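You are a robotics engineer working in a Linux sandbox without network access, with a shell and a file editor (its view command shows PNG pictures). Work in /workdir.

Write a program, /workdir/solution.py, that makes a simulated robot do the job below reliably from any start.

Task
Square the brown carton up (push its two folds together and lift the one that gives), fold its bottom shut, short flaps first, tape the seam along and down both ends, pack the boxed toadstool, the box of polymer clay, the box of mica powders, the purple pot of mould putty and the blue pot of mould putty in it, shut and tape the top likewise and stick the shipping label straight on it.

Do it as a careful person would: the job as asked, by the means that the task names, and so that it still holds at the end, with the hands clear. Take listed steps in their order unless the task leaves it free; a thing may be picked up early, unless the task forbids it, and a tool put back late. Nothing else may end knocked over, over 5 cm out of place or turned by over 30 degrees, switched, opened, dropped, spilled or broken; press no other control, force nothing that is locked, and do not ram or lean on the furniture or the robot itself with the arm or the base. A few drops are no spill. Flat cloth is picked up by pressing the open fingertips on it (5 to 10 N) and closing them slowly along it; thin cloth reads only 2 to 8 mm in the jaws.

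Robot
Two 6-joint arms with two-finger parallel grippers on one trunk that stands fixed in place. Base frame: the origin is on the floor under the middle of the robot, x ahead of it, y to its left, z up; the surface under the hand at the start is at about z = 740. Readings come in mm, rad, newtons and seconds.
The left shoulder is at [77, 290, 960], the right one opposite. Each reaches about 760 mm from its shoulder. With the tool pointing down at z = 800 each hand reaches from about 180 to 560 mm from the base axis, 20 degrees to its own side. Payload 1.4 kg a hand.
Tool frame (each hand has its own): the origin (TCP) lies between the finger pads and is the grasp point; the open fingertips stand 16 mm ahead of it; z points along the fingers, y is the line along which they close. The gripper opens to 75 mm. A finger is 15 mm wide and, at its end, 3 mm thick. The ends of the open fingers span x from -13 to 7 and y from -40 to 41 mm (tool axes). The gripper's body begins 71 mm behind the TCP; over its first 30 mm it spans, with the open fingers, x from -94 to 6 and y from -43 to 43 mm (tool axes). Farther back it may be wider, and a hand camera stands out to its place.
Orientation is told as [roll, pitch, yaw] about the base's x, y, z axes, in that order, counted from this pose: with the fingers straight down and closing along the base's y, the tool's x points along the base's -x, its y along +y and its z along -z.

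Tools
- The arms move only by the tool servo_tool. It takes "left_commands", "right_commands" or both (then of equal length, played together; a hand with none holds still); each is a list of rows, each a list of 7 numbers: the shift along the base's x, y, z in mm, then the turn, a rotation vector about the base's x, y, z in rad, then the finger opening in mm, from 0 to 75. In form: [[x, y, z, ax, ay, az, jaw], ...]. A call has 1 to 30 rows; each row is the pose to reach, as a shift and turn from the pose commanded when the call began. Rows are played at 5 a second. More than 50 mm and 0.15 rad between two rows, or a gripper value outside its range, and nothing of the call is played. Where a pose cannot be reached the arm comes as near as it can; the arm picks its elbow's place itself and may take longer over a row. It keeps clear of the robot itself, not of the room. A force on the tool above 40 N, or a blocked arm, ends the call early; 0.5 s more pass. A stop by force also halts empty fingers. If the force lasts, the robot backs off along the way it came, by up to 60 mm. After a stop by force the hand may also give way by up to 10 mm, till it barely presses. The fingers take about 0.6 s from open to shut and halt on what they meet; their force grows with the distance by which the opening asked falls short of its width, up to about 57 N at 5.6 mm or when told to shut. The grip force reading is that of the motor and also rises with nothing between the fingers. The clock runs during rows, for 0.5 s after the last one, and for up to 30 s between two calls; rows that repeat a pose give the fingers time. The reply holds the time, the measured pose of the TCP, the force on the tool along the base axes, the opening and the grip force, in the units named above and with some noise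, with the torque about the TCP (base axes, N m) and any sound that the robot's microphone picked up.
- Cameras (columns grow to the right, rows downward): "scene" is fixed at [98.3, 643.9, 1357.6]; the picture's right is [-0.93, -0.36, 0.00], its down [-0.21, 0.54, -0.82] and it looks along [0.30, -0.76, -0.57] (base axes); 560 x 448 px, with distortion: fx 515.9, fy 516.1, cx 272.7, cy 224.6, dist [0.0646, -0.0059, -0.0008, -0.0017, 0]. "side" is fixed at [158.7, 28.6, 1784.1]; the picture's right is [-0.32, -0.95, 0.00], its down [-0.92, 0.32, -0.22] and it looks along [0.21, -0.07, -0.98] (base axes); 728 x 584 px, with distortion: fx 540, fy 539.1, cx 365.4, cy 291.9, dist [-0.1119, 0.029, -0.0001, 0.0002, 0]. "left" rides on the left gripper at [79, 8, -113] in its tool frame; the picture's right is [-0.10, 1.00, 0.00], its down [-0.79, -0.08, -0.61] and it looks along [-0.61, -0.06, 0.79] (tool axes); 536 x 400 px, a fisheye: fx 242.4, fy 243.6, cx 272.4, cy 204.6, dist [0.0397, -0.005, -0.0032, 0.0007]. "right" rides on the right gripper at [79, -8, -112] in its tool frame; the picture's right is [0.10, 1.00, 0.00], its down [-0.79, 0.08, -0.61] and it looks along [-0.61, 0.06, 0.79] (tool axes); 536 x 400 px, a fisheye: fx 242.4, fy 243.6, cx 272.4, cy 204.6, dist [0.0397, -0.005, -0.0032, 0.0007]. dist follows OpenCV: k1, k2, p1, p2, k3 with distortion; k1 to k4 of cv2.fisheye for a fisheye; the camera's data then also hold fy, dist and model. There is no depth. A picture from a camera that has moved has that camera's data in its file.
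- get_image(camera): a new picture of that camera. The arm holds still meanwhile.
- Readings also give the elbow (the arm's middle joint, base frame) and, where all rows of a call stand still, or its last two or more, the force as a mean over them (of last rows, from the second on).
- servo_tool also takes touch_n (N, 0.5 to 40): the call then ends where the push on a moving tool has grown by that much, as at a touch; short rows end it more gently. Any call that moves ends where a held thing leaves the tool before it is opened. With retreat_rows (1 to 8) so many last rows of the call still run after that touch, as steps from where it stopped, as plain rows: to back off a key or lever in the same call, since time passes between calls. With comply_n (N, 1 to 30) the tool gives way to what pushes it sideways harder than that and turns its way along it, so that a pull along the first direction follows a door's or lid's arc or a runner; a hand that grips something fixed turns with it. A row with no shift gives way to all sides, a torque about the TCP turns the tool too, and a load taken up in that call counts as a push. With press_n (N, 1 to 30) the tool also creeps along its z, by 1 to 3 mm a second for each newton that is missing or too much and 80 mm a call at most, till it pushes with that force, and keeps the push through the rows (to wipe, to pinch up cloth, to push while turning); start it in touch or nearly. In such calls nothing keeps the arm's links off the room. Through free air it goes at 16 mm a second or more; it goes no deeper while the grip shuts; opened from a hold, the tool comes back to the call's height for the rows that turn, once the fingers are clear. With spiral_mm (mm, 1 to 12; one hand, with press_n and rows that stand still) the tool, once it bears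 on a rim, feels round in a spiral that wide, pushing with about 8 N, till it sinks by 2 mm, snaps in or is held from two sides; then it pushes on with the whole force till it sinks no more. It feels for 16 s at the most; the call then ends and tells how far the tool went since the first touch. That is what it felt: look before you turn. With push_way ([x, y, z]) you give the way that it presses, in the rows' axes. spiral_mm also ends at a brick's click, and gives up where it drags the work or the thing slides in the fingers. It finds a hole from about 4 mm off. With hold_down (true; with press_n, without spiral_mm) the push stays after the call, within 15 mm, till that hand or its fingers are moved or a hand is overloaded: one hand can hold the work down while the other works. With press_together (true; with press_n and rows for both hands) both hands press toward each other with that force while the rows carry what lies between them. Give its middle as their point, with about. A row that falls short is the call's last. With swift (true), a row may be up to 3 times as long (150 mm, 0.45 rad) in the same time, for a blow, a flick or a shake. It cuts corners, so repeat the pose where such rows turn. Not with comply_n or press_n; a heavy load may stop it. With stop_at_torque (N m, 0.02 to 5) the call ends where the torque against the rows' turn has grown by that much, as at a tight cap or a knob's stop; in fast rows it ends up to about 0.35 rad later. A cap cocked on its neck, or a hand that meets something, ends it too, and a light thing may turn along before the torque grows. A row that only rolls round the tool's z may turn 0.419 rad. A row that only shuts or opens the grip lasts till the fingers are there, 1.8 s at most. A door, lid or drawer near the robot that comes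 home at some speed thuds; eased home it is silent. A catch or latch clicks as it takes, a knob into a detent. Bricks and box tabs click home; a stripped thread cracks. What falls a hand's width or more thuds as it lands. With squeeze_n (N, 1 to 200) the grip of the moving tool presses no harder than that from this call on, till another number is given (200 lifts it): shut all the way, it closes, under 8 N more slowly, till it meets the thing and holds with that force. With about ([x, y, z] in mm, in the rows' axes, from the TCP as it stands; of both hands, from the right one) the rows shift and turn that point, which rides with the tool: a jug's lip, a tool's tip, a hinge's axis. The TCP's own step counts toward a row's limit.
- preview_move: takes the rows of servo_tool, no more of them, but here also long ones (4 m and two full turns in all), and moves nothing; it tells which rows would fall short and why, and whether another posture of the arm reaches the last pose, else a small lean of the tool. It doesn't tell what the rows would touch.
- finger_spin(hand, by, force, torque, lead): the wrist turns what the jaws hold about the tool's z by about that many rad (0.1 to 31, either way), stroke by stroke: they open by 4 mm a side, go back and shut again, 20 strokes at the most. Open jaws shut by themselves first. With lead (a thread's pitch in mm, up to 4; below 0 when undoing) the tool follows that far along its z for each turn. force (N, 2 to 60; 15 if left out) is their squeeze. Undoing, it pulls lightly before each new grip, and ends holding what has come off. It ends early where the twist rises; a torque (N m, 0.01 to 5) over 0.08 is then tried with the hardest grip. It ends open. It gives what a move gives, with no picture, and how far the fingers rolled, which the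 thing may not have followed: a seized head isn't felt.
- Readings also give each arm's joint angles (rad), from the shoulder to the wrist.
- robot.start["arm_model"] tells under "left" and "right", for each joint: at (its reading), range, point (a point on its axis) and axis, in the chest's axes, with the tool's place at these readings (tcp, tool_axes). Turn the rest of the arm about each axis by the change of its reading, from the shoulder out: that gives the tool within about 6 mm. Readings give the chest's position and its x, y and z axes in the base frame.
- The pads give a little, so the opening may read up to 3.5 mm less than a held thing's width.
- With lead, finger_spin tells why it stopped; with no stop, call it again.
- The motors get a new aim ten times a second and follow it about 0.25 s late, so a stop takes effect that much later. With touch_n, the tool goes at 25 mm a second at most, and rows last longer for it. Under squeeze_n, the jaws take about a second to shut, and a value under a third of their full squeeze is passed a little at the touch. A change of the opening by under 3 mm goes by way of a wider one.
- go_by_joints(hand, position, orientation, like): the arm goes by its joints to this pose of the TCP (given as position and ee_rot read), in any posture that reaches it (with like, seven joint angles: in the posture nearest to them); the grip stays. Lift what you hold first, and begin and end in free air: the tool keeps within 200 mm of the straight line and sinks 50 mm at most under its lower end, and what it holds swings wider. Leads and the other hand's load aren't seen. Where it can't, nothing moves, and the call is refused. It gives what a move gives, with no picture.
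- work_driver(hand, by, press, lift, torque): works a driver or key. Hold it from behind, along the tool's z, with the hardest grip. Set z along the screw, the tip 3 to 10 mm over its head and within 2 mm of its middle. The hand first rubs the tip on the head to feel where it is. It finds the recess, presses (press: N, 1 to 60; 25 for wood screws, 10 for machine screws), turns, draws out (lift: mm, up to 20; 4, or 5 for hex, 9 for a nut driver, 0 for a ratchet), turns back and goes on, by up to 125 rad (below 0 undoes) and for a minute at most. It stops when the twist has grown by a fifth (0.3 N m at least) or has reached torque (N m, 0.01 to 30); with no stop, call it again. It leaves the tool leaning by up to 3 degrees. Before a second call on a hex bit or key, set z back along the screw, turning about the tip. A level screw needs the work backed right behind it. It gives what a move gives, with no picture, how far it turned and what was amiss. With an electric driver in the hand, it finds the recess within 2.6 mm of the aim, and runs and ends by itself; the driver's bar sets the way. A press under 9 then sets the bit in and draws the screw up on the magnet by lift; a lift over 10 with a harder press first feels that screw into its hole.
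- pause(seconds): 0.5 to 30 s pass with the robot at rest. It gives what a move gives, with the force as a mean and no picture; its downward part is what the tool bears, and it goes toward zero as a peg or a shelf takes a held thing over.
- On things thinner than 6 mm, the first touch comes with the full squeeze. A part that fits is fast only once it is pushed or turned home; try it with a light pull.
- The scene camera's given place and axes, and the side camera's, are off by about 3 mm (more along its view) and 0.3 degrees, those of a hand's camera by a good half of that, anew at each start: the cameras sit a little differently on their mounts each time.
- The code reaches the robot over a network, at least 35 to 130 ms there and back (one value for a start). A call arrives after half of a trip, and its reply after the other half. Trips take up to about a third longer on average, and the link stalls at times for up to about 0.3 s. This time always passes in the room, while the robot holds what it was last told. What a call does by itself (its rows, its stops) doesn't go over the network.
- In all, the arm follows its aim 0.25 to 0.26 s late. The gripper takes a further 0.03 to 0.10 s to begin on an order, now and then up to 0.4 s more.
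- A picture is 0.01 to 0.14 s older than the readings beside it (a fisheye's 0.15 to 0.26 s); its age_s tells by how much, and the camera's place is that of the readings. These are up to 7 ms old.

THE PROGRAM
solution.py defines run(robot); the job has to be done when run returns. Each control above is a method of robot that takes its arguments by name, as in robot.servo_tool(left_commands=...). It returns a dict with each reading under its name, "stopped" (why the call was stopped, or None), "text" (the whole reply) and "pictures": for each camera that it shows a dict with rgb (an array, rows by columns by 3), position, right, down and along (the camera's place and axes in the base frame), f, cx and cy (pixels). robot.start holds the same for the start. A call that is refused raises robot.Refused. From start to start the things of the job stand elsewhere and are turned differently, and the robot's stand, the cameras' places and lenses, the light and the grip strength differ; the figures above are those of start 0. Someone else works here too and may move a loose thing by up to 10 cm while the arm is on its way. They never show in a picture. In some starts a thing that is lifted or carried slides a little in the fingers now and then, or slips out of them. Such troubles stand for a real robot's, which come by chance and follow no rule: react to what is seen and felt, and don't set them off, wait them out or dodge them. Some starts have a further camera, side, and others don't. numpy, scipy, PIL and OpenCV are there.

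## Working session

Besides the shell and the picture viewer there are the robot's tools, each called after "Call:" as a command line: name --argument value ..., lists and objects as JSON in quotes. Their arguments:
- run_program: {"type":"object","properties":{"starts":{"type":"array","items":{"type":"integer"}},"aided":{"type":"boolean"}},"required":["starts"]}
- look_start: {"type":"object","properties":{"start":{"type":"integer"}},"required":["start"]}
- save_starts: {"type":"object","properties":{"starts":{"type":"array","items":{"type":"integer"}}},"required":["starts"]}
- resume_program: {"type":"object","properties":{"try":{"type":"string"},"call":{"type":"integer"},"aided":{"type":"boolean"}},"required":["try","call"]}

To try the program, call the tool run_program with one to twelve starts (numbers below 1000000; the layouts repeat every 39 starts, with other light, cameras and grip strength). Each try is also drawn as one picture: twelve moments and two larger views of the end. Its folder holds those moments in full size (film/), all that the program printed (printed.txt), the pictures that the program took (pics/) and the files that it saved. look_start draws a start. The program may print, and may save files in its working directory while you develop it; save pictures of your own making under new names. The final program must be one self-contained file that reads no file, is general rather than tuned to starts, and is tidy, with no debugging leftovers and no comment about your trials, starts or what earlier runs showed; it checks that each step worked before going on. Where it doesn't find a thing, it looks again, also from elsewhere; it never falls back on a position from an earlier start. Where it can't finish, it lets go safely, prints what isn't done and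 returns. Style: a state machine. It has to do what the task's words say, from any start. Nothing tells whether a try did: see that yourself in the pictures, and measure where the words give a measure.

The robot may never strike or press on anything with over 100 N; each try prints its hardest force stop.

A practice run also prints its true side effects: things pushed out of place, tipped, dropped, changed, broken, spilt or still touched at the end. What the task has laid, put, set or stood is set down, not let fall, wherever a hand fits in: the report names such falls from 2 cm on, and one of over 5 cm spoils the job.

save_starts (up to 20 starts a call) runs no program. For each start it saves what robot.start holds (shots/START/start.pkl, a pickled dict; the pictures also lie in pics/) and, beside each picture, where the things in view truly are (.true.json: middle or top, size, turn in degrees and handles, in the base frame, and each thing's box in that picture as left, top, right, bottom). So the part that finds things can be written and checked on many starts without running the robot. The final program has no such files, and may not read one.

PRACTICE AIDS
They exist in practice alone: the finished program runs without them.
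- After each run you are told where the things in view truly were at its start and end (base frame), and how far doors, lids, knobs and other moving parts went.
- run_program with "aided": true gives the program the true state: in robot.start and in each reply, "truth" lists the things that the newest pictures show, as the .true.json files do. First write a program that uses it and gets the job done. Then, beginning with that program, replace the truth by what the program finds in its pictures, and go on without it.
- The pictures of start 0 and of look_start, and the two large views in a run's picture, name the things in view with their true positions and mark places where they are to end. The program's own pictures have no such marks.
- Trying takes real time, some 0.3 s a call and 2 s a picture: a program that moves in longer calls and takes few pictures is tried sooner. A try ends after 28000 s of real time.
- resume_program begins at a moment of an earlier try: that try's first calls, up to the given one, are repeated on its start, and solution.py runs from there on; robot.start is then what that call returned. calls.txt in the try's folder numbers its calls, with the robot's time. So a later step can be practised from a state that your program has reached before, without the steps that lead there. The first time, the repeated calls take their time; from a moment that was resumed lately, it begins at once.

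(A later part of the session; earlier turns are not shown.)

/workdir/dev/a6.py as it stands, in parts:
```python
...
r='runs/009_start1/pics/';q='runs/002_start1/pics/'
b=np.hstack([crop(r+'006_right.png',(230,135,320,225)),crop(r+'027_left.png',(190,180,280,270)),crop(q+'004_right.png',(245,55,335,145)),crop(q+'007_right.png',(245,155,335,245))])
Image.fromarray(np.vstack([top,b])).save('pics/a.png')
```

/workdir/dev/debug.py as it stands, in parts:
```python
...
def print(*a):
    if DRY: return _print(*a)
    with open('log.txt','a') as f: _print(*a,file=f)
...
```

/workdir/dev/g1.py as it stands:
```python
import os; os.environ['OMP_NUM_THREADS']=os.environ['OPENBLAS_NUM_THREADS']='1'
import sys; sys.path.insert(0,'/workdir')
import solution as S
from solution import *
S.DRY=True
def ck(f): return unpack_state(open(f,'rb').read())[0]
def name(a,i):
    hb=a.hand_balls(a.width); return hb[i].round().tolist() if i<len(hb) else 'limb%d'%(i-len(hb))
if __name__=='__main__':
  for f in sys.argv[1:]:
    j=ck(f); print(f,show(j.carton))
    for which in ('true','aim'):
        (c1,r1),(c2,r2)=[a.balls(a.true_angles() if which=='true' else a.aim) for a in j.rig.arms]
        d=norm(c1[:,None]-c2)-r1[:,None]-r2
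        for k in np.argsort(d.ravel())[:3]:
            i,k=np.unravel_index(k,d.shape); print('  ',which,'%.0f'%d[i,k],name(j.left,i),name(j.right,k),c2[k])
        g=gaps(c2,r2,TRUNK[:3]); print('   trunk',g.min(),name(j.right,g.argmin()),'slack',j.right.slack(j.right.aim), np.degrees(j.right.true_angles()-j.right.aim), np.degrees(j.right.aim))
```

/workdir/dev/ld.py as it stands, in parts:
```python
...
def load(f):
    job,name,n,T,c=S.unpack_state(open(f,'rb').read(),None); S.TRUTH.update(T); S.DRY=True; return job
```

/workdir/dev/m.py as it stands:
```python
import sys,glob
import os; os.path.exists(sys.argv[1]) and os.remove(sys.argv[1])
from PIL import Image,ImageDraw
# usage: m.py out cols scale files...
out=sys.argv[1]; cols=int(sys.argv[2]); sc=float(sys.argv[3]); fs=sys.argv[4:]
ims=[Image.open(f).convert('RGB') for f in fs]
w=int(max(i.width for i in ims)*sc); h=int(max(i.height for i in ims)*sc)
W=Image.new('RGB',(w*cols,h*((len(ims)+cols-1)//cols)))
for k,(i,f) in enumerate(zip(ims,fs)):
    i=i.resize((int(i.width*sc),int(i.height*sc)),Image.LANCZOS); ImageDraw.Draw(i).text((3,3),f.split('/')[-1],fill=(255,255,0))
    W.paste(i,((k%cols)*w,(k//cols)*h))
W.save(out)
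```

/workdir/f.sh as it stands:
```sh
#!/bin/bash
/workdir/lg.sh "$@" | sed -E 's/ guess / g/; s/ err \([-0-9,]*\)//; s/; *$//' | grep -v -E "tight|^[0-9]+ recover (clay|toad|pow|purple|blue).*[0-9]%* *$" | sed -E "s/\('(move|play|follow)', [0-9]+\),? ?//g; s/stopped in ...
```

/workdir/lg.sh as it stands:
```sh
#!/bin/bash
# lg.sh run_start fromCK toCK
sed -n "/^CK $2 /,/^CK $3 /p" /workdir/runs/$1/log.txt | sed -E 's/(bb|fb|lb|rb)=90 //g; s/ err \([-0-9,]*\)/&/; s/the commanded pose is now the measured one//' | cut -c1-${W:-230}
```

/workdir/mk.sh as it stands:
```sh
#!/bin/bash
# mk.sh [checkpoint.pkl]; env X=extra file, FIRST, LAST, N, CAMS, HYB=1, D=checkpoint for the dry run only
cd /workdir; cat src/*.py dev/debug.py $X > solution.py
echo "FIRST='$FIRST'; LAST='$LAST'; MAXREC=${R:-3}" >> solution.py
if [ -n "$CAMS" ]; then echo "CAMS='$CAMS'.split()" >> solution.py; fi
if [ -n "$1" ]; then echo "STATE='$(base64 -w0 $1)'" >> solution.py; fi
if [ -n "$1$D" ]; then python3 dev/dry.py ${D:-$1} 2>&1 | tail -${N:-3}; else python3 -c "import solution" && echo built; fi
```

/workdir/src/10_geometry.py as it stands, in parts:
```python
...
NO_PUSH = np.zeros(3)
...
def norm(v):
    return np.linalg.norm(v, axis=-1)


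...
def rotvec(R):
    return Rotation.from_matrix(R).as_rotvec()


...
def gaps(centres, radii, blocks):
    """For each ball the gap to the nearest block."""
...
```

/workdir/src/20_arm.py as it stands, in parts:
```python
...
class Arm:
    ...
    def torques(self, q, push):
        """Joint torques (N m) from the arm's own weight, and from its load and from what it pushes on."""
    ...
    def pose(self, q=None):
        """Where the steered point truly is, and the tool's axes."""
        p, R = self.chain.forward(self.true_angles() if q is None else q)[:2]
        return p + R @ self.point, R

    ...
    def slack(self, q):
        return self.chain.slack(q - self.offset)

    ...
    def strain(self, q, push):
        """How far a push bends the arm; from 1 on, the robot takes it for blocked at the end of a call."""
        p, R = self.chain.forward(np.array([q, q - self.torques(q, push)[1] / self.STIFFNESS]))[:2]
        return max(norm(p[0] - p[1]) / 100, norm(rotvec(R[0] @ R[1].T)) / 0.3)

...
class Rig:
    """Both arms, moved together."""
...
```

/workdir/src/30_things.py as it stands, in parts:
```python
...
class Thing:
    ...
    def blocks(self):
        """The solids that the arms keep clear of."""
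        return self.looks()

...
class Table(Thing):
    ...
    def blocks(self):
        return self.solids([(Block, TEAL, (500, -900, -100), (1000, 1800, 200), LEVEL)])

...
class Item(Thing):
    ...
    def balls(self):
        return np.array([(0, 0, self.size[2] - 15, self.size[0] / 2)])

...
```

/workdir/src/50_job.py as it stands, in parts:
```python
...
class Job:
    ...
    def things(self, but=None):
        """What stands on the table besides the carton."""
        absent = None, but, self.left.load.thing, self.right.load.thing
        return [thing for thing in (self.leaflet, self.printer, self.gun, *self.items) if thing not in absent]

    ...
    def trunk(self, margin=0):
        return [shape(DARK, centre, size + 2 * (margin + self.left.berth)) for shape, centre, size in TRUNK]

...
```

```bash
cd /workdir && cat > /tmp/q1.py <<'E'
import sys; sys.path.insert(0,'/workdir/dev')
from g1 import *
for f in ('ck_292','ck_893','ck_899'):
    j=ck('runs/088_start35/%s.pkl'%f); a=j.right
    print(f,'q',np.degrees(a.aim),'p',a.p,'z',a.R[:,2]*10,'slack',a.slack(a.aim),'force',a.force, 'w',a.width)
    c,r=a.balls()
    for t in [j.table,j.carton,*j.things()]:
        g=gaps(c,r,t.blocks()); 
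        if g.min()<80: print('   ',type(t).__name__,t.name,'%.0f'%g.min(),name(a,g.argmin()),c[g.argmin()], t.origin)
    for i,b in enumerate(j.trunk()):
        g=gaps(c,r,[b]); 
        if g.min()<80: print('    trunk',i,'%.0f'%g.min(),name(a,g.argmin()),c[g.argmin()])
    print('   limits',np.degrees(a.chain.low),np.degrees(a.chain.high))
    n=len(a.load.balls); L=c[-11-n:-11]; d=norm(L[:,None]-c[-11:])-r[-11-n:-11,None]-r[-11:]; print('   own',d.min(0))
E
python3 /tmp/q1.py; cat /tmp/sv1.txt /tmp/sv2.txt; grep -n "class Gun" -A32 src/30_things.py
```

```text
ck_292 q [  1.8 -14.7  98.5  41.9  73.6 -33.3] p [ 450.  -258.4 1127.7] z [ 7.7  3.  -5.6] slack 0.34404830964101935 force [ 0.4  0.1 -1.7] w 21.8
    Carton carton 42 [175.0, 33.0, 89.0, 27.0] [ 438.  -304.2  933.1] [ 426.2 -105.   740. ]
    trunk 3 47 limb9 [  66.7 -297.5 1093.4]
   limits [-142.3  -34.4   22.6  -84.     7.7 -111.1] [167.3 112.3 169.3  84.  172.3 111.1]
   own [ 76.5 107.8 141.  322.5 359.1 315.1 271.8 229.6 188.9 287.9 313.9]
ck_893 q [ 51.9   3.9 105.3  12.4 131.4  87.7] p [ 446.    33.  1072.5] z [ 9.2  0.9 -3.8] slack 0.45010462460498846 force [-1.4 -0.8 -3.3] w 21.8
    trunk 3 52 limb9 [ 101.8 -273.5 1098. ]
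   limits [-142.3  -34.4   22.6  -84.     7.7 -111.1] [167.3 112.3 169.3  84.  172.3 111.1]
   own [ 87.9 103.2 123.8 315.4 341.1 297.1 253.8 211.6 171.1 327.  324.9]
ck_899 q [ 52.1   5.5 107.   22.  130.6  84.9] p [ 427.4   13.1 1014.7] z [ 8.5  0.2 -5.2] slack 0.49878461612696334 force [ 0.2  2.5 -1. ] w 21.8
    Carton carton 40 [81.0, -27.0, 43.0, 58.0] [420.9  62.4 931.9] [ 431.  -113.5  740. ]
    trunk 3 52 limb9 [ 104.3 -270.2 1097.6]
   limits [-142.3  -34.4   22.6  -84.     7.7 -111.1] [167.3 112.3 169.3  84.  172.3 111.1]
   own [ 87.2 103.1 124.4 309.1 338.2 294.5 251.6 210.  170.4 311.  313.8]
232:class Gun(Thing):
233-    """The tape gun on its side. Its frame has the origin under the roll's middle, x along the handle toward the nose."""
234-    PARTS = [(Drum, ORANGE, (0, 0, 28.7), (108, 108, 48.5), LEVEL), (Drum, RED, (0, 0, 28.7), (75.7, 75.7, 51), LEVEL),
235-             (Block, RED, (-124, -27, 28), (128, 20.5, 29), LEVEL)]
236-    GRIP, ROLLER = vec(-92, -27, 26.7), vec(105, -60, 28)
237-    name, width, leeway, mass, balance = "tape gun", 22, 43, 0.45, vec(-19, -12, 29)
238-    balls = np.array([(105, -60, 29, 27), (65, -40, 29, 27), (0, 0, 29, 58), (-130, -27, 29, 20), (-178, -27, 29, 20)], float)
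239-
240-    def blocks(self):
241-        return self.solids(self.PARTS[::2] + [(Block, DARK, (75, -44, 29), (92, 26, 58), turn(Z, -28))])
242-
243-
244-@dataclass(eq=False)
245-class Item(Thing):
246-    """A thing to be packed."""
247-    name: str = ""
248-    colour: int = RED
249-    size: tuple = ()
250-    squeeze: float = FULL_SQUEEZE
251-    leeway, mass, balance = 24, 0.1, 20 * Z
252-
253-    @property
254-    def width(self):
255-        return self.size[1]
256-
257-    @property
258-    def balls(self):
259-        return np.array([(0, 0, self.size[2] - 15, self.size[0] / 2)])
260-
261-    @property
262-    def round(self):
263-        return self.size[0] == self.size[1]
264-
```

```bash
cd /workdir && cat > /tmp/hook.py <<'E'
_follow=Rig.follow
def follow(s,arm,route,jaw,speed):
    if arm.load.mass>.3:
        print('route from',np.degrees(arm.aim),arm.p)
        for q in route: print('     ',np.degrees(q),arm.pose(q)[0],'strain %.2f'%arm.strain(q,NO_PUSH))
    _follow(s,arm,route,jaw,speed)
Rig.follow=follow
E
X=/tmp/hook.py LAST=inspect N=60 D="runs/088_start35/ck_252.pkl runs/088_start35/ck_854.pkl" ./mk.sh | grep -v roll | cut -c1-150; cat /tmp/sv1.txt /tmp/sv2.txt; grep -n "class Chain" -A75 src/10_geometry.py
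```

```text
== runs/088_start35/ck_252.pkl
route from [-67.1  10.6 129.   34.7  64.  104.1] [ 505.5 -533.2  863. ]
      [-40.9   3.5  89.8  26.9  34.9 104.9] [ 581.  -294.9 1314.8] strain 0.26
      [-27.8   7.6  97.1  12.   56.1 -61.6] [ 609.5 -576.2  927.1] strain 0.64
      [ -2.1   4.4 101.1  19.2  52.7 -27.5] [ 528.3 -214.8  857.5] strain 0.44
  in hand [0. 0. 0.] [0. 0. 0.]
route from [ 84.5   2.8  84.4  39.9 141.4  -6.8] [ 256.2   79.6 1147.8]
      [ 49.3   2.9  59.7  60.6 164.1 -15.8] [ 399.5 -181.4 1291.8] strain 0.18
      [  0.4   1.7  80.9  21.1 100.1  74.2] [ 583.8 -283.1 1243.2] strain 0.63
      [-67.1  16.9 132.7  24.8  64.  104.1] [ 305.7 -535.7  821.7] strain 0.30
Not done: packing the box of polymer clay, packing the boxed toadstool, packing the box of mica powders, packing the purple pot of mould putty, packin
time 96 cpu 2
== runs/088_start35/ck_854.pkl
route from [-63.9  15.5 122.8  36.8  63.8 102.5] [ 527.5 -523.5  863. ]
      [-43.4   9.9 120.9  27.8  53.8  62.1] [ 509.6 -259.5  927.3] strain 0.27
      [-31.6   3.1 126.  -37.9  31.1  16.2] [ 556.1 -272.3  911.7] strain 0.37
      [ -3.3   7.4 115.1   2.4  52.6 -27.6] [ 531.  -225.4  783. ] strain 0.44
  in hand [0. 0. 0.] [0. 0. 0.]
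route from [ 83.2   0.4 104.1  22.6 141.3  -6.8] [ 264.8   74.4 1073.3]
      [ 82.9  13.2  50.1  63.5 141.1  -7.1] [ 264.8   74.4 1233.3] strain 0.22
      [-63.8   6.4 104.4  64.2  63.8 102.6] [ 328.7 -542.3  981.7] strain 0.31
      [-63.9  21.3 126.3  27.6  63.8 102.5] [ 328.7 -542.3  821.7] strain 0.30
Not done: sticking the label on, putting the tape gun back
time 88 cpu 2
96:class Chain:
97-    """Kinematics of one arm: a turning base, three pitch joints, a wrist yaw and a roll. Takes arrays of poses."""
98-    JOINTS = [0, 1, 3, 4, 5, 6]
99-    SHOULDER, UPPER, FORE, LINK = 20.0, 264.0, vec(245, 0, 60), 74.0
100-    WRIST = vec(-44, 0, -166.3)
101-    AHEAD = np.array([[0.0, 0, 1], [0, 1, 0], [-1, 0, 0]])
102-
103-    def __init__(self, start, side):
104-        model = start["arm_model"][side]
105-        self.sign = 1 if side == "left" else -1
106-        self.base = vec(*model["point"][0][:2], model["point"][1][2]) + start["chest position"]
107-        low, high = np.array(model["range"])[self.JOINTS].T
108-        self.low = low + vec(0.1, -0.6 - low[1], 0.36, 0.07, 0.1, 0.12)
109-        self.high = high - vec(0.1, 0.1, 0.1, 0.07, 0.1, 0.12)
110-        self.tilt = LEVEL
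111-
112-    def moved(self, error):
113-        """The same arm on a base that is shifted (three values) and tilted (two)."""
114-        chain = copy(self)
115-        chain.base, chain.tilt = self.base + error[:3], rot((*error[3:], 0))
116-        return chain
117-
118-    def forward(self, q):
119-        """The TCP, the tool's axes, and a point and the axis of each joint."""
120-        s = self.sign
121-        q = np.moveaxis(q, -1, 0)
122-        plane = self.tilt @ about(2, -s * q[0])
123-        link = plane @ about(1, q[1] + q[2] + q[3] - math.pi / 2)
124-        hand = link @ about(2, s * (q[4] - math.pi / 2))
125-        R = hand @ about(0, -s * q[5]) @ self.AHEAD
126-        shoulder = self.base + self.SHOULDER * plane[..., 0]
127-        elbow = shoulder + self.UPPER * (plane @ about(1, q[1]))[..., 2]
128-        pitch = elbow + plane @ about(1, q[1] + q[2] - math.pi / 2) @ self.FORE
129-        wrist = pitch + self.LINK * link[..., 0]
130-        points = np.broadcast_arrays(self.base, shoulder, elbow, pitch, wrist, wrist)
131-        axes = np.broadcast_arrays(-s * Z, *[plane[..., 1]] * 3, s * link[..., 2], -s * hand[..., 0])
132-        return wrist - R @ self.WRIST, R, np.stack(points, -2), np.stack(axes, -2)
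133-
134-    def inverse(self, p, R):
135-        """Joint angles for a pose of the TCP, whatever their limits; the elbow's goes below zero out of reach."""
136-        s = self.sign
137-        x, y, z = np.moveaxis((p + R @ self.WRIST - self.base) @ self.tilt, -1, 0)
138-        heading = np.arctan2(y, x)
139-        M = about(2, -heading) @ self.tilt.T @ R @ self.AHEAD.T
140-        pitch = np.arctan2(-M[..., 2, 0], M[..., 0, 0])
141-        out = np.hypot(x, y) - self.SHOULDER - self.LINK * np.cos(pitch)
142-        up = z + self.LINK * np.sin(pitch)
143-        fore, crank = norm(self.FORE), math.atan2(self.FORE[2], self.FORE[0])
144-        c = (out * out + up * up - self.UPPER ** 2 - fore ** 2) / (2 * self.UPPER * fore)
145-        bend = np.arccos(np.clip(c, -1, 1)) - 2 * np.maximum(c - 1, 0)
146-        lift = np.arctan2(out, up) - np.arctan2(fore * np.sin(bend), self.UPPER + fore * np.cos(bend))
147-        return np.stack([-s * heading, lift, bend + crank, pitch - lift - bend - crank + math.pi / 2,
148-                         math.pi / 2 + s * np.arcsin(np.clip(M[..., 1, 0], -1, 1)),
149-                         -s * np.arctan2(-M[..., 1, 2], M[..., 1, 1])], -1)
150-
151-    def slack(self, q):
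152-        """The least distance (rad) of any joint from its limits."""
153-        return np.minimum(q - self.low, self.high - q).min(-1)
154-
155-
156-class Block:
157-    """An oriented box of some colour."""
158-    SIGNS = np.array([(i, j, k) for i in (-1, 1) for j in (-1, 1) for k in (-1, 1)])
159-
160-    def __init__(self, colour, centre, size, axes=LEVEL):
161-        self.colour, self.centre, self.half, self.axes = colour, np.array(centre, float), np.array(size, float) / 2, axes
162-
163-    def beyond(self, local):
164-        return np.abs(local) - self.half
165-
166-    def distance(self, points):
167-        """How far points lie outside it; below zero inside."""
168-        d = self.beyond((points - self.centre) @ self.axes)
169-        inside = np.minimum(np.maximum(np.maximum(d[..., 0], d[..., 1]), d[..., 2]), 0)
170-        np.maximum(d, 0, out=d)
171-        return np.sqrt(np.einsum("...i,...i", d, d)) + inside
```

```bash
cd /workdir && ps aux | grep sv.py | head -3 | cut -c1-120; cat > /tmp/q1.py <<'E'
import sys; sys.path.insert(0,'/workdir/dev')
from g1 import *
for f in ('ck_292','ck_893','ck_899'):
    j=ck('runs/088_start35/%s.pkl'%f); a=j.right
    print(f,a.strain(a.aim,NO_PUSH),a.torques(a.aim,NO_PUSH), 'sent-read',a.sent[0]-a.read_pose[0],norm(rotvec(a.sent[1]@a.read_pose[1].T)))
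E
python3 /tmp/q1.py; grep -h -o "strain [0-9.]*" runs/08[578]_*/log.txt | sort | uniq -c; grep -l "blocked" runs/08[3-8]_*/log.txt
```

```text
agent    17874  0.0  0.0   4320  2648 ?        S    18:09   0:00 grep sv.py
ck_292 0.44159987245706966 (array([ 0. ,  3.4,  5.5,  1. ,  0.1, -0. ]), array([ 0. ,  1.6,  1.9,  0.8, -0. ,  0.2])) sent-read [ 8.7 -0.9 25.9] 0.10515079107391935
ck_893 0.6314987249372497 (array([ 0. ,  6.4,  5.8,  1. , -0.1, -0. ]), array([ 0. ,  2.3,  2.2,  1.1, -0.1, -0.4])) sent-read [ 5.2  4.4 39.2] 0.15910536766978195
ck_899 0.5224360840584475 (array([ 0. ,  6.4,  5.6,  0.8, -0.2, -0. ]), array([ 0. ,  2.1,  2. ,  0.9, -0.2, -0.3])) sent-read [ 8.   7.3 28.3] 0.1188606687234268
runs/085_start7/log.txt
runs/087_start26/log.txt
runs/088_start35/log.txt
```

```bash
cd /workdir && cat /tmp/sv1.txt /tmp/sv2.txt; grep -h -A1 "^[a-z_]*: .*blocked" runs/085_start7/log.txt runs/087_start26/log.txt | cut -c1-200
```

```text
087:20 ok  all 0.84 worst 0.69 share 0.56 bias (-4,-2) dev 2.0 22s
087:21 ok  all 0.85 worst 0.74 share 0.54 bias (-5,5) dev 2.5 20s
087:22 ok  all 0.83 worst 0.77 share 0.55 bias (-2,3) dev 1.2 21s
087:23 ok  all 0.80 worst 0.72 share 0.58 bias (3,1) dev 1.5 21s
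087:24 ok  all 0.83 worst 0.76 share 0.61 bias (-3,6) dev 0.9 23s
087:25 ok  all 0.81 worst 0.74 share 0.50 bias (-1,3) dev 0.9 20s
087:26 ok  all 0.83 worst 0.73 share 0.55 bias (3,5) dev 1.3 21s
087:27 ok  all 0.82 worst 0.74 share 0.47 bias (-3,4) dev 1.7 21s
087:28 ok  all 0.84 worst 0.69 share 0.56 bias (-1,4) dev 1.3 20s
087:30 ok  all 0.83 worst 0.76 share 0.60 bias (3,1) dev 2.0 20s
087:31 ok  all 0.82 worst 0.73 share 0.54 bias (0,4) dev 0.9 14s
088:32 ok  all 0.84 worst 0.70 share 0.50 16s
088:33 ok  all 0.82 worst 0.61 share 0.54 23s
088:35 ok  all 0.84 worst 0.72 share 0.61 22s
088:37 ok  all 0.84 worst 0.72 share 0.52 17s
088:38 ok  all 0.84 worst 0.75 share 0.60 20s
088:45 ok  all 0.80 worst 0.66 share 0.54 18s
088:46 ok  all 0.82 worst 0.70 share 0.50 15s
088:54 ok  all 0.85 worst 0.67 share 0.59 19s
088:56 ok  all 0.82 worst 0.75 share 0.56 21s
088:68 ok  all 0.84 worst 0.76 share 0.40 18s
087:20 ok  all 0.83 worst 0.66 share 0.53 bias (-8,-2) dev 2.5 18s
087:21 ok  all 0.84 worst 0.75 share 0.52 bias (-7,3) dev 3.3 19s
087:22 ok  all 0.83 worst 0.76 share 0.55 bias (-3,2) dev 1.2 17s
087:23 ok  all 0.80 worst 0.72 share 0.54 bias (7,-0) dev 2.3 18s
087:24 ok  all 0.83 worst 0.76 share 0.58 bias (-5,5) dev 0.8 20s
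087:25 ok  all 0.81 worst 0.75 share 0.42 bias (-2,1) dev 2.0 18s
087:26 ok  all 0.83 worst 0.73 share 0.54 bias (3,3) dev 0.9 19s
087:27 ok  all 0.82 worst 0.74 share 0.44 bias (-3,2) dev 1.6 19s
087:28 ok  all 0.83 worst 0.71 share 0.52 bias (-1,3) dev 2.1 19s
087:30 ok  all 0.83 worst 0.75 share 0.61 bias (3,-1) dev 2.5 19s
087:31 ok  all 0.80 worst 0.69 share 0.44 bias (1,2) dev 3.6 19s
088:32 ok  all 0.83 worst 0.71 share 0.46 13s
088:33 ok  all 0.80 worst 0.60 share 0.50 13s
088:35 ok  all 0.84 worst 0.71 share 0.60 17s
088:37 ok  all 0.83 worst 0.73 share 0.43 20s
088:38 ok  all 0.83 worst 0.75 share 0.55 20s
088:45 ok  all 0.80 worst 0.67 share 0.50 15s
088:46 ok  all 0.81 worst 0.70 share 0.51 16s
088:54 ok  all 0.84 worst 0.72 share 0.54 14s
088:56 ok  all 0.82 worst 0.75 share 0.54 13s
088:68 ok  all 0.83 worst 0.76 share 0.32 18s
tape: stopped in row 14 (right hand): the arm was blocked; the commanded pose is now the measured one
TROUBLE [('tape', 1864), ('go', 1349), ('follow', 487), ('play', 523)] stopped in rstopped in row 14 (right hand): the arm was blocked; the commanded pose is now the measured one
--
fold_long_flaps: stopped in row 11 (left hand): the arm was blocked; the commanded pose is now the measured one
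TROUBLE [('fold_long_flaps', 1698), ('move', 488), ('play', 535)] stopped in rstopped in row 11 (left hand): the arm was blocked; the commanded pose is now the measured one
```

```bash
cd /workdir && ./f.sh 088_start35 933 1070; ls runs/088_start35/pics/*_right.png | sed 's/.*\///; s/_right.png//' | sort -n | tail -28 | tr '\n' ' '
```

```text
CK 933 take_label t=1593
158 find printer (571,-382,0) g(0,0,0,0) err - 395/419/0% 
  label 0.82 -25 29 1
159 confirm printer (570,-382,0) g(0,0,0,0) err - 234/245/0% 
160 peeled   l(2,0,1)w75 r(-1,0,-1)w0 
CK 952 lay_label t=1632
161 see_load label - g- err NONE 17/195/39% 
lay_label: the label is not in the fingers
TROUBLE [('lay_label', 2110)] 
162 trouble   l(2,0,2)w75 r(1,1,2)w0 
CK 960 recover t=1645
163 find carton r270(431,-115,132)c88[90,90,90,90] g(0,0,0,0,0,0,0,0) err - 249/283/0% 
164 recover gun (415,-492,14) g(0,0,0,0) err - 165/215/0% 
165 find carton r270(431,-115,132)c88[90,90,90,90] g(0,0,0,0,0,0,0,0) err - 247/283/0% 
CK 981 take_label t=1660
166 find printer (576,-386,2) g(-5,4,-3,0) err - 314/417/0% 
  label 0.94 -25 29 1
167 confirm printer (575,-385,2) g(1,0,0,0) err - 197/252/1% 
168 peeled   l(1,0,0)w75 r(0,1,-2)w0 
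CK 1000 lay_label t=1697
169 see_load label - g- err NONE 17/194/41% 
lay_label: the label is not in the fingers
TROUBLE [('lay_label', 2110)] 
170 trouble   l(1,0,1)w75 r(0,1,1)w0 
CK 1008 recover t=1709
171 find carton r270(431,-115,132)c89[90,90,90,90] g(0,0,0,0,0,0,0,0) err - 248/283/0% 
172 recover gun (415,-492,14) g(0,0,0,0) err - 174/215/0% 
173 find carton r270(431,-115,132)c89[90,90,90,90] g(0,0,0,0,0,0,0,0) err - 249/282/0% 
CK 1029 take_label t=1724
174 find printer - g- err NONE 263/409/6% 
175 find printer (586,-390,0) g(-10,5,2,0) err - 263/409/6% 263/409/6% 
  label 0.83 -25 29 1
176 confirm printer (585,-390,1) g(0,-1,-1,0) err - 145/236/5% 
177 peeled   l(1,0,1)w75 r(-1,0,-1)w0 
CK 1048 lay_label t=1762
178 see_load label (444,-79,-1) g(0,-2,2,9) err - 159/175/2% 
  in hand [-4.2  5.  -4.9] [ 0.5  7.9 -2.1]
179 laid   l(2,1,1)w75 r(1,2,13)w0 
180 out   l(-3,-2,-7)w0 r(29,2,-5)w8 
181 find carton r270(431,-115,132)c89[90,90,90,90] g(0,0,0,0,0,0,0,0) err - 235/281/0% 
CK 1070 smooth_label t=1801
879 885 890 897 909 959 964 969 979 988 996 1007 1012 1017 1027 1036 1044 1055 1060 1065 1075 1084 1092 1106 1111 1136 1142 1153 
```

```bash
cd /workdir/runs/088_start35/pics && python3 /workdir/dev/m.py /tmp/a.png 3 1 988_right.png 996_right.png 1027_right.png 1036_right.png 1075_right.png 1084_right.png
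```

```text
(no output)
```

View /tmp/a.png

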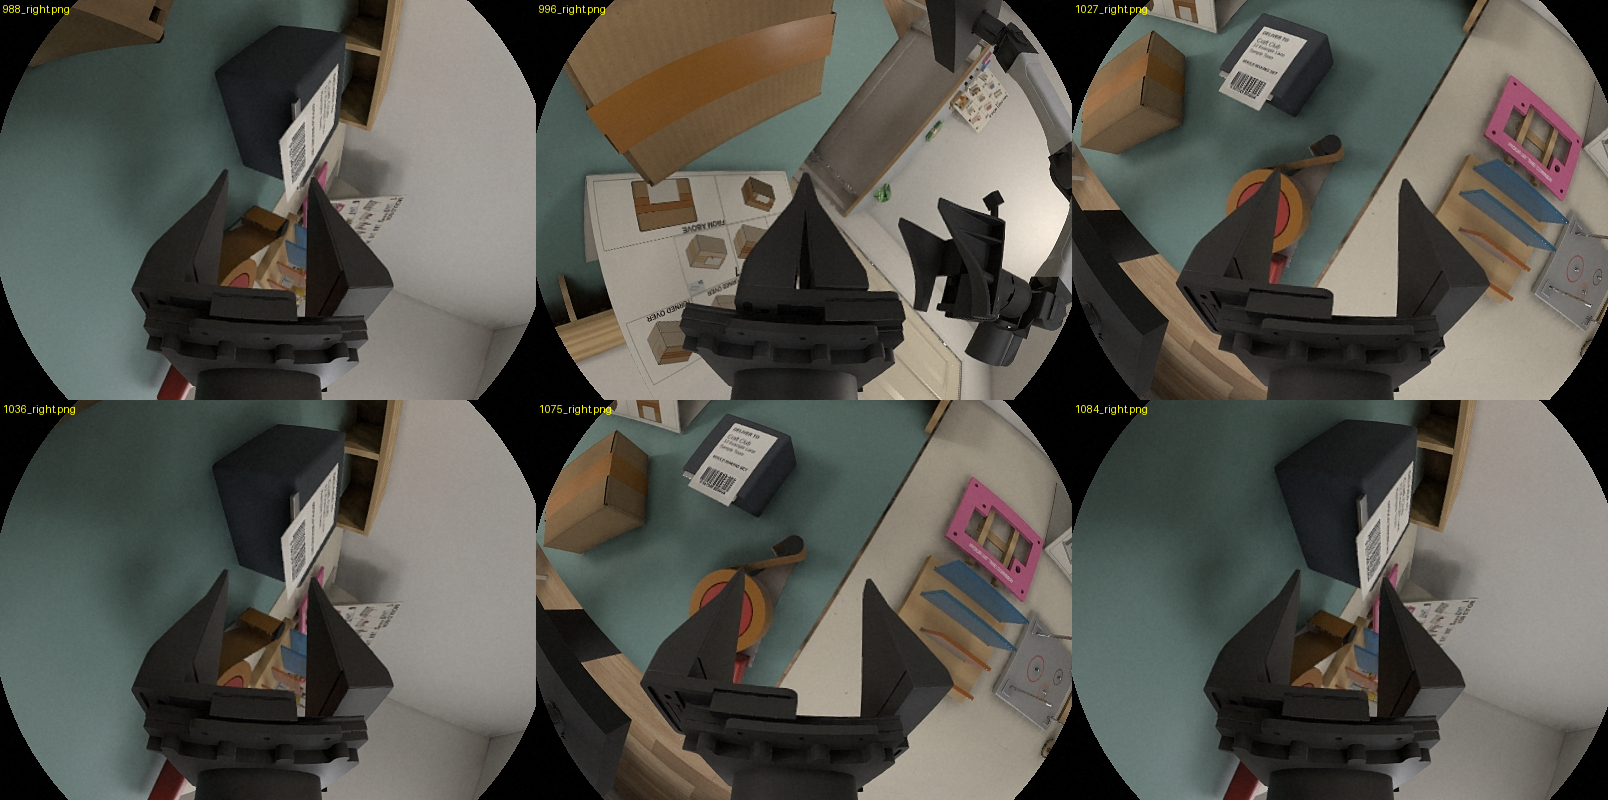

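```bash
cd /workdir && for d in runs/08[578]_*; do echo "${d##*/} $(grep -E -A9 '^  label' $d/log.txt | grep -E '^  label|in hand|not in the|laid' | sed -E 's/.*laid.*r\(/lag(/; s/ +/ /g; s/\] \[.*/]/' | tr '\n' ' ' | cut -c1-170)"; done | grep label
```

```text
085_start0  label 0.31 35 21 -1  in hand [-0.2 -0.8 -1.6] lag(2,-2,13)w0  
085_start10  label 0.77 -25 29 1  in hand [-0.7 4.3 0.4] lag(-1,1,11)w0  
085_start2  label 0.92 -35 21 1  in hand [-1.3 -0.3 2.5] lag(0,1,10)w0  
085_start3  label 1.00 -25 21 1  in hand [-2.3 -0.7 1.8] lag(0,1,10)w0  
085_start7  label 0.20 20 25 -1  in hand [1.1 2.2 4.2] lag(0,-1,7)w0  
085_start8  label 0.67 20 21 -1  in hand [-1.9 -0.3 3.2] lag(-1,-2,11)w0  
087_start20  label 0.58 -40 29 1  in hand [-0.1 3. 0.5] lag(1,1,9)w0  
087_start21  label 0.63 -30 29 1  in hand [-1.2 0.6 1.4] lag(0,1,10)w0  
087_start22  label 0.69 -30 21 1  in hand [-0.8 1.2 0.1] lag(0,0,12)w0  
087_start23  label 0.22 -25 25 1  in hand [-1.6 -1.3 4.2] lag(-1,-1,7)w0  
087_start24  label 0.28 -20 25 1  in hand [-0.8 2.6 0.7] lag(20,7,11)w0 MOVED toadstool 8 
087_start25  label 0.94 -30 21 1  in hand [-1.3 0.9 0. ] lag(0,0,12)w0  
087_start26  label 0.57 -35 25 1  in hand [0.8 1.3 1.2] lag(0,2,10)w0  
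087_start27  label 1.00 -30 29 1  in hand [-2. 0.4 0.1] lag(2,2,12)w0  
087_start28  label 0.59 -20 29 1  in hand [1.9 0.7 2.9] lag(1,1,9)w0  
087_start30  label 0.53 40 13 -1  in hand [-0.4 3.6 1.1] lag(1,-1,10)w0  
087_start31  label 0.83 -20 25 1  label 0.92 -20 25 1  in hand [-2.5 1.3 -0.3] lag(2,1,11)w0  
088_start32  label 0.76 -30 25 1  in hand [-1.6 -1.2 2.6] lag(1,1,11)w0  
088_start33  label 0.20 45 13 -1  in hand [0.3 3.5 3.9] lag(2,-3,12)w0  
088_start35  label 0.82 -25 29 1 lay_label: the label is not in the fingers  label 0.94 -25 29 1 lay_label: the label is not in the fingers  label 0.83 -25 29 1  in hand [-4.2 5. -4.
088_start37  label 0.73 -30 21 1  in hand [-5.1 -0.3 0.4] lag(-3,1,11)w0  
088_start38  label 0.58 30 5 -1  in hand [ 0.3 -0.2 2.6] lag(2,-2,11)w0  
088_start45  label 0.73 45 21 -1  in hand [0.8 2.1 1.7] lag(2,-4,12)w0  
088_start46  label 0.11 -25 29 1  in hand [1.2 1.2 1. ] lag(-1,2,11)w0  
088_start54  label 0.57 40 9 -1  in hand [-2.1 -0.2 2.1] lag(3,-3,10)w0  
088_start56  label 0.83 -20 29 1  in hand [-1.8 3.1 0.8] lag(0,2,13)w0  
088_start68  label 0.54 -40 25 1  in hand [1.3 1. 1.6] lag(2,0,12)w0  
```

```bash
cd /workdir && grep -A8 -m1 "^  label" runs/087_start31/log.txt | cut -c1-220; ./f.sh 088_start35 433 636 | grep -v -E "carton|TROUBLE|trouble|gun"; sed -n '/^def fit/,$p' src/40_eyes.py
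```

```text
  label 0.83 -20 25 1
123 confirm printer (574,-430,0) guess (0,-1,0,0) err (0,0,0,0) 269/292/0% 
take_label: stopped in row 8 (right hand): the force on the tool passed its limit at 40 N (the readings are from after the stop); the commanded pose is now the measured one
TROUBLE [('take_label', 2092), ('move', 488), ('play', 535)] stopped in r the force on the tool passed its limit at 40 N (the readings are from after the stop); the commanded pose is now the measured one
124 trouble bt=90 ft=90 lt=90 lw=88 rt=90 (421,-118,792|125,90) l(0,0,0)w75 r(0,0,0)w0 
CK 838 recover t=1316
125 find carton r270(359,-159,125)c88[90,90,90,90] guess (0,-1,0,-1,0,0,0,0) err (0,0,0,-1,0,0,0,0) 243/278/0% 
126 recover gun (405,-547,9) guess (0,1,0,0) err (-1,2,1,0) 105/146/0% 
127 find carton r270(359,-159,125)c88[90,90,90,90] guess (0,0,0,-1,0,0,0,0) err (0,-1,0,-1,0,0,0,0) 242/278/0% 
CK 433 pack t=777
box of polymer clay right 0.63 [ 504.9 -139.4  782. ] [ 0.1  0.7 -0.7] [ 0.6 -0.4 -0.7]
61 confirm clay - g- err NONE 28/66/11% 
pack: the box of polymer clay has moved
CK 440 recover t=790
CK 465 pack t=826
box of polymer clay right 0.63 [ 505.2 -140.4  782. ] [ 0.2  0.7 -0.7] [ 0.6 -0.4 -0.7]
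71 confirm clay (498,215,85) g(-10,-10,-1,0) err - 48/73/15% 
pack: the box of polymer clay has moved
CK 473 recover t=845
CK 498 pack t=878
box of polymer clay right 0.63 [ 505.2 -139.7  782. ] [ 0.1  0.7 -0.7] [ 0.6 -0.4 -0.7]
81 confirm clay (497,214,87) g(-9,-9,-3,0) err - 40/71/9% 
pack: the box of polymer clay has moved
CK 505 recover t=894
CK 530 pack t=927
box of polymer clay right 0.63 [ 505.4 -139.9  782. ] [ 0.2  0.7 -0.7] [ 0.6 -0.4 -0.7]
91 confirm clay (497,213,85) g(-9,-7,-1,0) err - 45/70/7% 
93 see_load clay (511,-133,-5) g(-3,-3,5,10) err - 38/43/12% 
  in hand [ 0.9  3.9 -9.3] [ 0.4 -4.2 -4.6]
94 put   l(-3,-1,-2)w75 r(0,1,7)w53 
95 pack clay - g- err NONE 8/14/0% 
CK 567 pack t=987
boxed toadstool left 0.41 [ 452.6 -177.1  790. ] [-0.2 -0.6 -0.8] [ 0.3 -0.6 -0.7]
97 confirm toadstool (410,156,76) g(1,2,-1,0) err - 70/84/0% 
99 see_load toadstool (444,-185,0) g(0,-2,0,-4) err - 55/63/0% 
  in hand [-0.8  2.5  3.8] [-0.1  0.7 -0.7]
100 put   l(1,-3,6)w51 r(-2,1,-2)w75 
101 pack toadstool (447,-181,136) g(6,4,-7,0) err - 19/29/0% 
CK 601 pack t=1038
box of mica powders right 0.30 [385.3 -96.6 780. ] [ 0.4  0.5 -0.7] [-0.4  0.4 -0.8]
103 confirm powders - g- err NONE 19/64/34% 
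pack: the box of mica powders has moved
CK 608 recover t=1052
CK 636 pack t=1084
def fit(things, views, scenery=(), reaches=(10, 6, 3, 2), calibrate=False, **spreads):
    """Lays the edges of things on those in the pictures. spreads tell which fields may change, and by about how much.

    Gives the things, and for each picture how many edge points were found and how many should have been."""
    free = [(i, name, spread) for i in range(len(things))
            for name, spread in {"x": 30, "y": 30, "heading": 15, **spreads}.items()]
    cameras = list(dict.fromkeys(view.camera for view in views)) if calibrate else []
    scales = [vec(*[spread for *_, spread in free])] + [c.spread for c in cameras] + [view.camera.jitter for view in views]
    cuts = np.cumsum([0] + [len(scale) for scale in scales])
    columns = {owner: slice(a, b) for owner, a, b in zip([None, *cameras, *views], cuts, cuts[1:])}
    values = np.concatenate([np.zeros(len(free))] + [c.error for c in cameras] + [view.slip for view in views])

    def changed(change):
        result = list(things)
        for (i, name, _), amount in zip(free, change):
            result[i] = replace(result[i], **{name: getattr(things[i], name) + amount})
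        return result

    for reach in reaches:
        edges = edges_of(changed(values))
        solids = [solid for thing in (*changed(values), *scenery) for solid in thing.looks()] + [STAND]
        matches = [view.match(*edges, solids, reach) for view in views]
        motion = np.dstack([edges_of(changed(values[:len(free)] + step))[0] - edges[0] for step in 0.01 * np.eye(len(free))])
        rows, misses = [], []
        for view, (index, pixels, normals, _) in zip(views, matches):
            points, row = edges[0][index], np.zeros((len(index), len(values)))
            slopes = ((view.pixels(points + LEVEL[:, None]) - view.pixels(points)) * normals).sum(-1).T
            row[:, columns[None]] = 100 * np.einsum("ni,nik->nk", slopes, motion[index])
            row[:, columns[view]] = -np.hstack([slopes, np.cross(points - view.p, slopes)]) @ view.sway()
            if calibrate:
                row[:, columns[view.camera]] = row[:, columns[view]]
            rows.append(row)
            misses.append(((pixels - view.pixels(points)) * normals).sum(-1))
        A, miss, prior, step = np.vstack(rows), np.concatenate(misses), np.concatenate(scales) ** -2.0, 0 * values
        for tolerance in np.geomspace(reach, 0.7, 6):
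            weights = 0.3 / (1 + ((miss - A @ step) / tolerance) ** 2)
            step = np.linalg.solve(A.T * weights @ A + np.diag(prior), A.T @ (weights * miss) - prior * values)
        values = values + step
        for camera in cameras:
            camera.error = values[columns[camera]]
        for view in views:
            view.slip = values[columns[view]]
            view.settle()
    return changed(values), np.array([((abs(miss - row @ step) < 1.5).sum(), match.due)
                                      for miss, row, match in zip(misses, rows, matches)])


def flap_angle(carton, k, views):
    """The angle at which a flap's rim and face agree best with the pictures."""
    angles = np.arange(-70, 101, 2)
    flaps = [carton.flap(k, angle) for angle in angles]
    rim = [(0, s, 1) for s in np.linspace(-0.9, 0.9, 16)] + [(0, s, r) for s in (-1, 1) for r in np.linspace(-0.4, 0.8, 4)]
    face = [(0, s, r) for s in np.linspace(-0.8, 0.8, 8) for r in (0.1, 0.5, 0.8)]
    outward = vec(1, 1, np.sign(carton.flap(k, 0).axes[:, 2] @ carton.up))
    rim, face = (np.concatenate([flap.centre + (part * outward * flap.half) @ flap.axes.T for flap in flaps]) for part in (rim, face))
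    tangents = np.concatenate([np.repeat(flap.axes.T[1:], (16, 8), 0) for flap in flaps])
    others = carton.walls() + [carton.flap(j) for j in SIDES if j != k]
    score = -abs(angles - getattr(carton, k)) / 30
    for view in views:
        votes = ((view.contrast(rim, tangents) - 0.3) * view.shows(rim, others)
                 - ~np.isin(view.colours_at(face), (BROWN, ORANGE, YELLOW)) * view.shows(face, others) * 0.5)
        score = score + votes.reshape(len(angles), -1).sum(1)
    SCORES[k] = score  # DEBUG
    return float(angles[score.argmax()])


def tape_shows(carton, views):
    """Whether the carton's upper end is warmer in tint along its middle than to both sides."""
    top, t, n = carton.frame()
    excess = 0
    for end in (-t, t):
        rows = top + np.outer((68, 80, 92), end) + vec(-8, 8, -45, 45)[:, None, None] * n
        warmths = [sample(view.warmth, view.pixels(rows)) for view in views if (view.colours_at(rows) != UNSEEN).all()]
        excess += max((np.median(warmth[:2].min(0) - warmth[2:].max(0)) for warmth in warmths), default=0)
    return excess > 0.3


def with_flaps_as_seen(carton, views, guess):
    """Freshly turned over or still bottom up, a carton has the same outline; the tape tells them apart."""
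    if carton.roll in (LYING, ON_ITS_BACK):
        return carton.with_flap(FAR, flap_angle(carton, FAR, views))
    for angle, shut in ((90, carton.shut()), (0, replace(carton.shut(), roll=BOTTOM_UP))):
        if all(getattr(guess, k) == angle for k in SIDES) and (angle or guess.roll == UPRIGHT) and tape_shows(shut, views):
            return shut
    for k in (FAR, NEAR, LEFT, RIGHT):
        carton = carton.with_flap(k, flap_angle(carton, k, views))
    return carton


def locate(guesses, views, scenery=(), share=0.5, **spreads):
    """Of some guesses at a thing the one that the pictures bear out best, laid on them.

    None if they show less than that share of the edges of each."""
    best, least = None, 0
    for guess in guesses:
        thing = guess
        if isinstance(thing, Carton):
            for reaches in ((20, 12), (6, 4)):
                thing = with_flaps_as_seen(fit([thing], views, scenery, reaches, corner=8)[0][0], views, guess)
            (thing,), support = fit([thing], views, scenery, (3, 2), corner=8)
        else:
            (thing,), support = fit([thing], views, scenery, **spreads)
        found, due = support.sum(0)
        inner = np.concatenate([0.8 * solid.edges()[0] + 0.2 * solid.centre for solid in thing.looks()])
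        seen = np.array([view.colours_at(inner) for view in views])
        score = found - max(10, share * due) - 2 * due * (seen == TEAL).sum() / max((seen != UNSEEN).sum(), 1)
        SUPPORT.append('%d/%d/%d%%' % (found, due, 100 * (seen == TEAL).sum() / max((seen != UNSEEN).sum(), 1)))  # DEBUG
        if score > least:
            best, least = thing, score
    return best


class Eyes:
    """All cameras."""

    def __init__(self, rig):
        self.rig = rig
        self.cameras = {name: Camera(name, picture, getattr(rig, name, None))
                        for name, picture in rig.robot.start["pictures"].items()}

    def look(self, *arms, fixed=True):
        """New pictures from the cameras of these arms, and from the fixed ones."""
        self.rig.wait(0.5)
        balls = all_of(arm.balls(arm.true_angles()) for arm in self.rig.arms)
        return [View(camera, self.rig.robot.get_image(camera=name)["pictures"][name]["rgb"],
                     camera.arm and camera.arm.true_angles() - camera.arm.offset, balls)
                for name, camera in self.cameras.items() if (camera.arm in arms if camera.arm else fixed)]

    def hidden(self, target, hands):
        """How far a hand at each of these places would reach into the fixed cameras' lines of sight."""
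        return sum(np.maximum(190 - norm(np.cross(hands - target, unit(camera.mount[0] - target))), 0)
                   for camera in self.cameras.values() if not camera.arm)

    def vantages(self, arm, target, nearest, farthest):
        """For each of ANY_WAY a place of the hand from which its camera sees a point over the fingers, and the camera's."""
        p, R = self.cameras[arm.side].mount
        rays = unit(np.random.default_rng(0).uniform((-0.45, -0.55, 1), (0.45, -0.4, 1), (len(ANY_WAY), 3))) @ R.T
        eyes = target - np.linspace(nearest, farthest, len(rays))[:, None] * np.einsum("nij,nj->ni", ANY_WAY, rays)
        return eyes + ANY_WAY @ (arm.point - p), eyes
```

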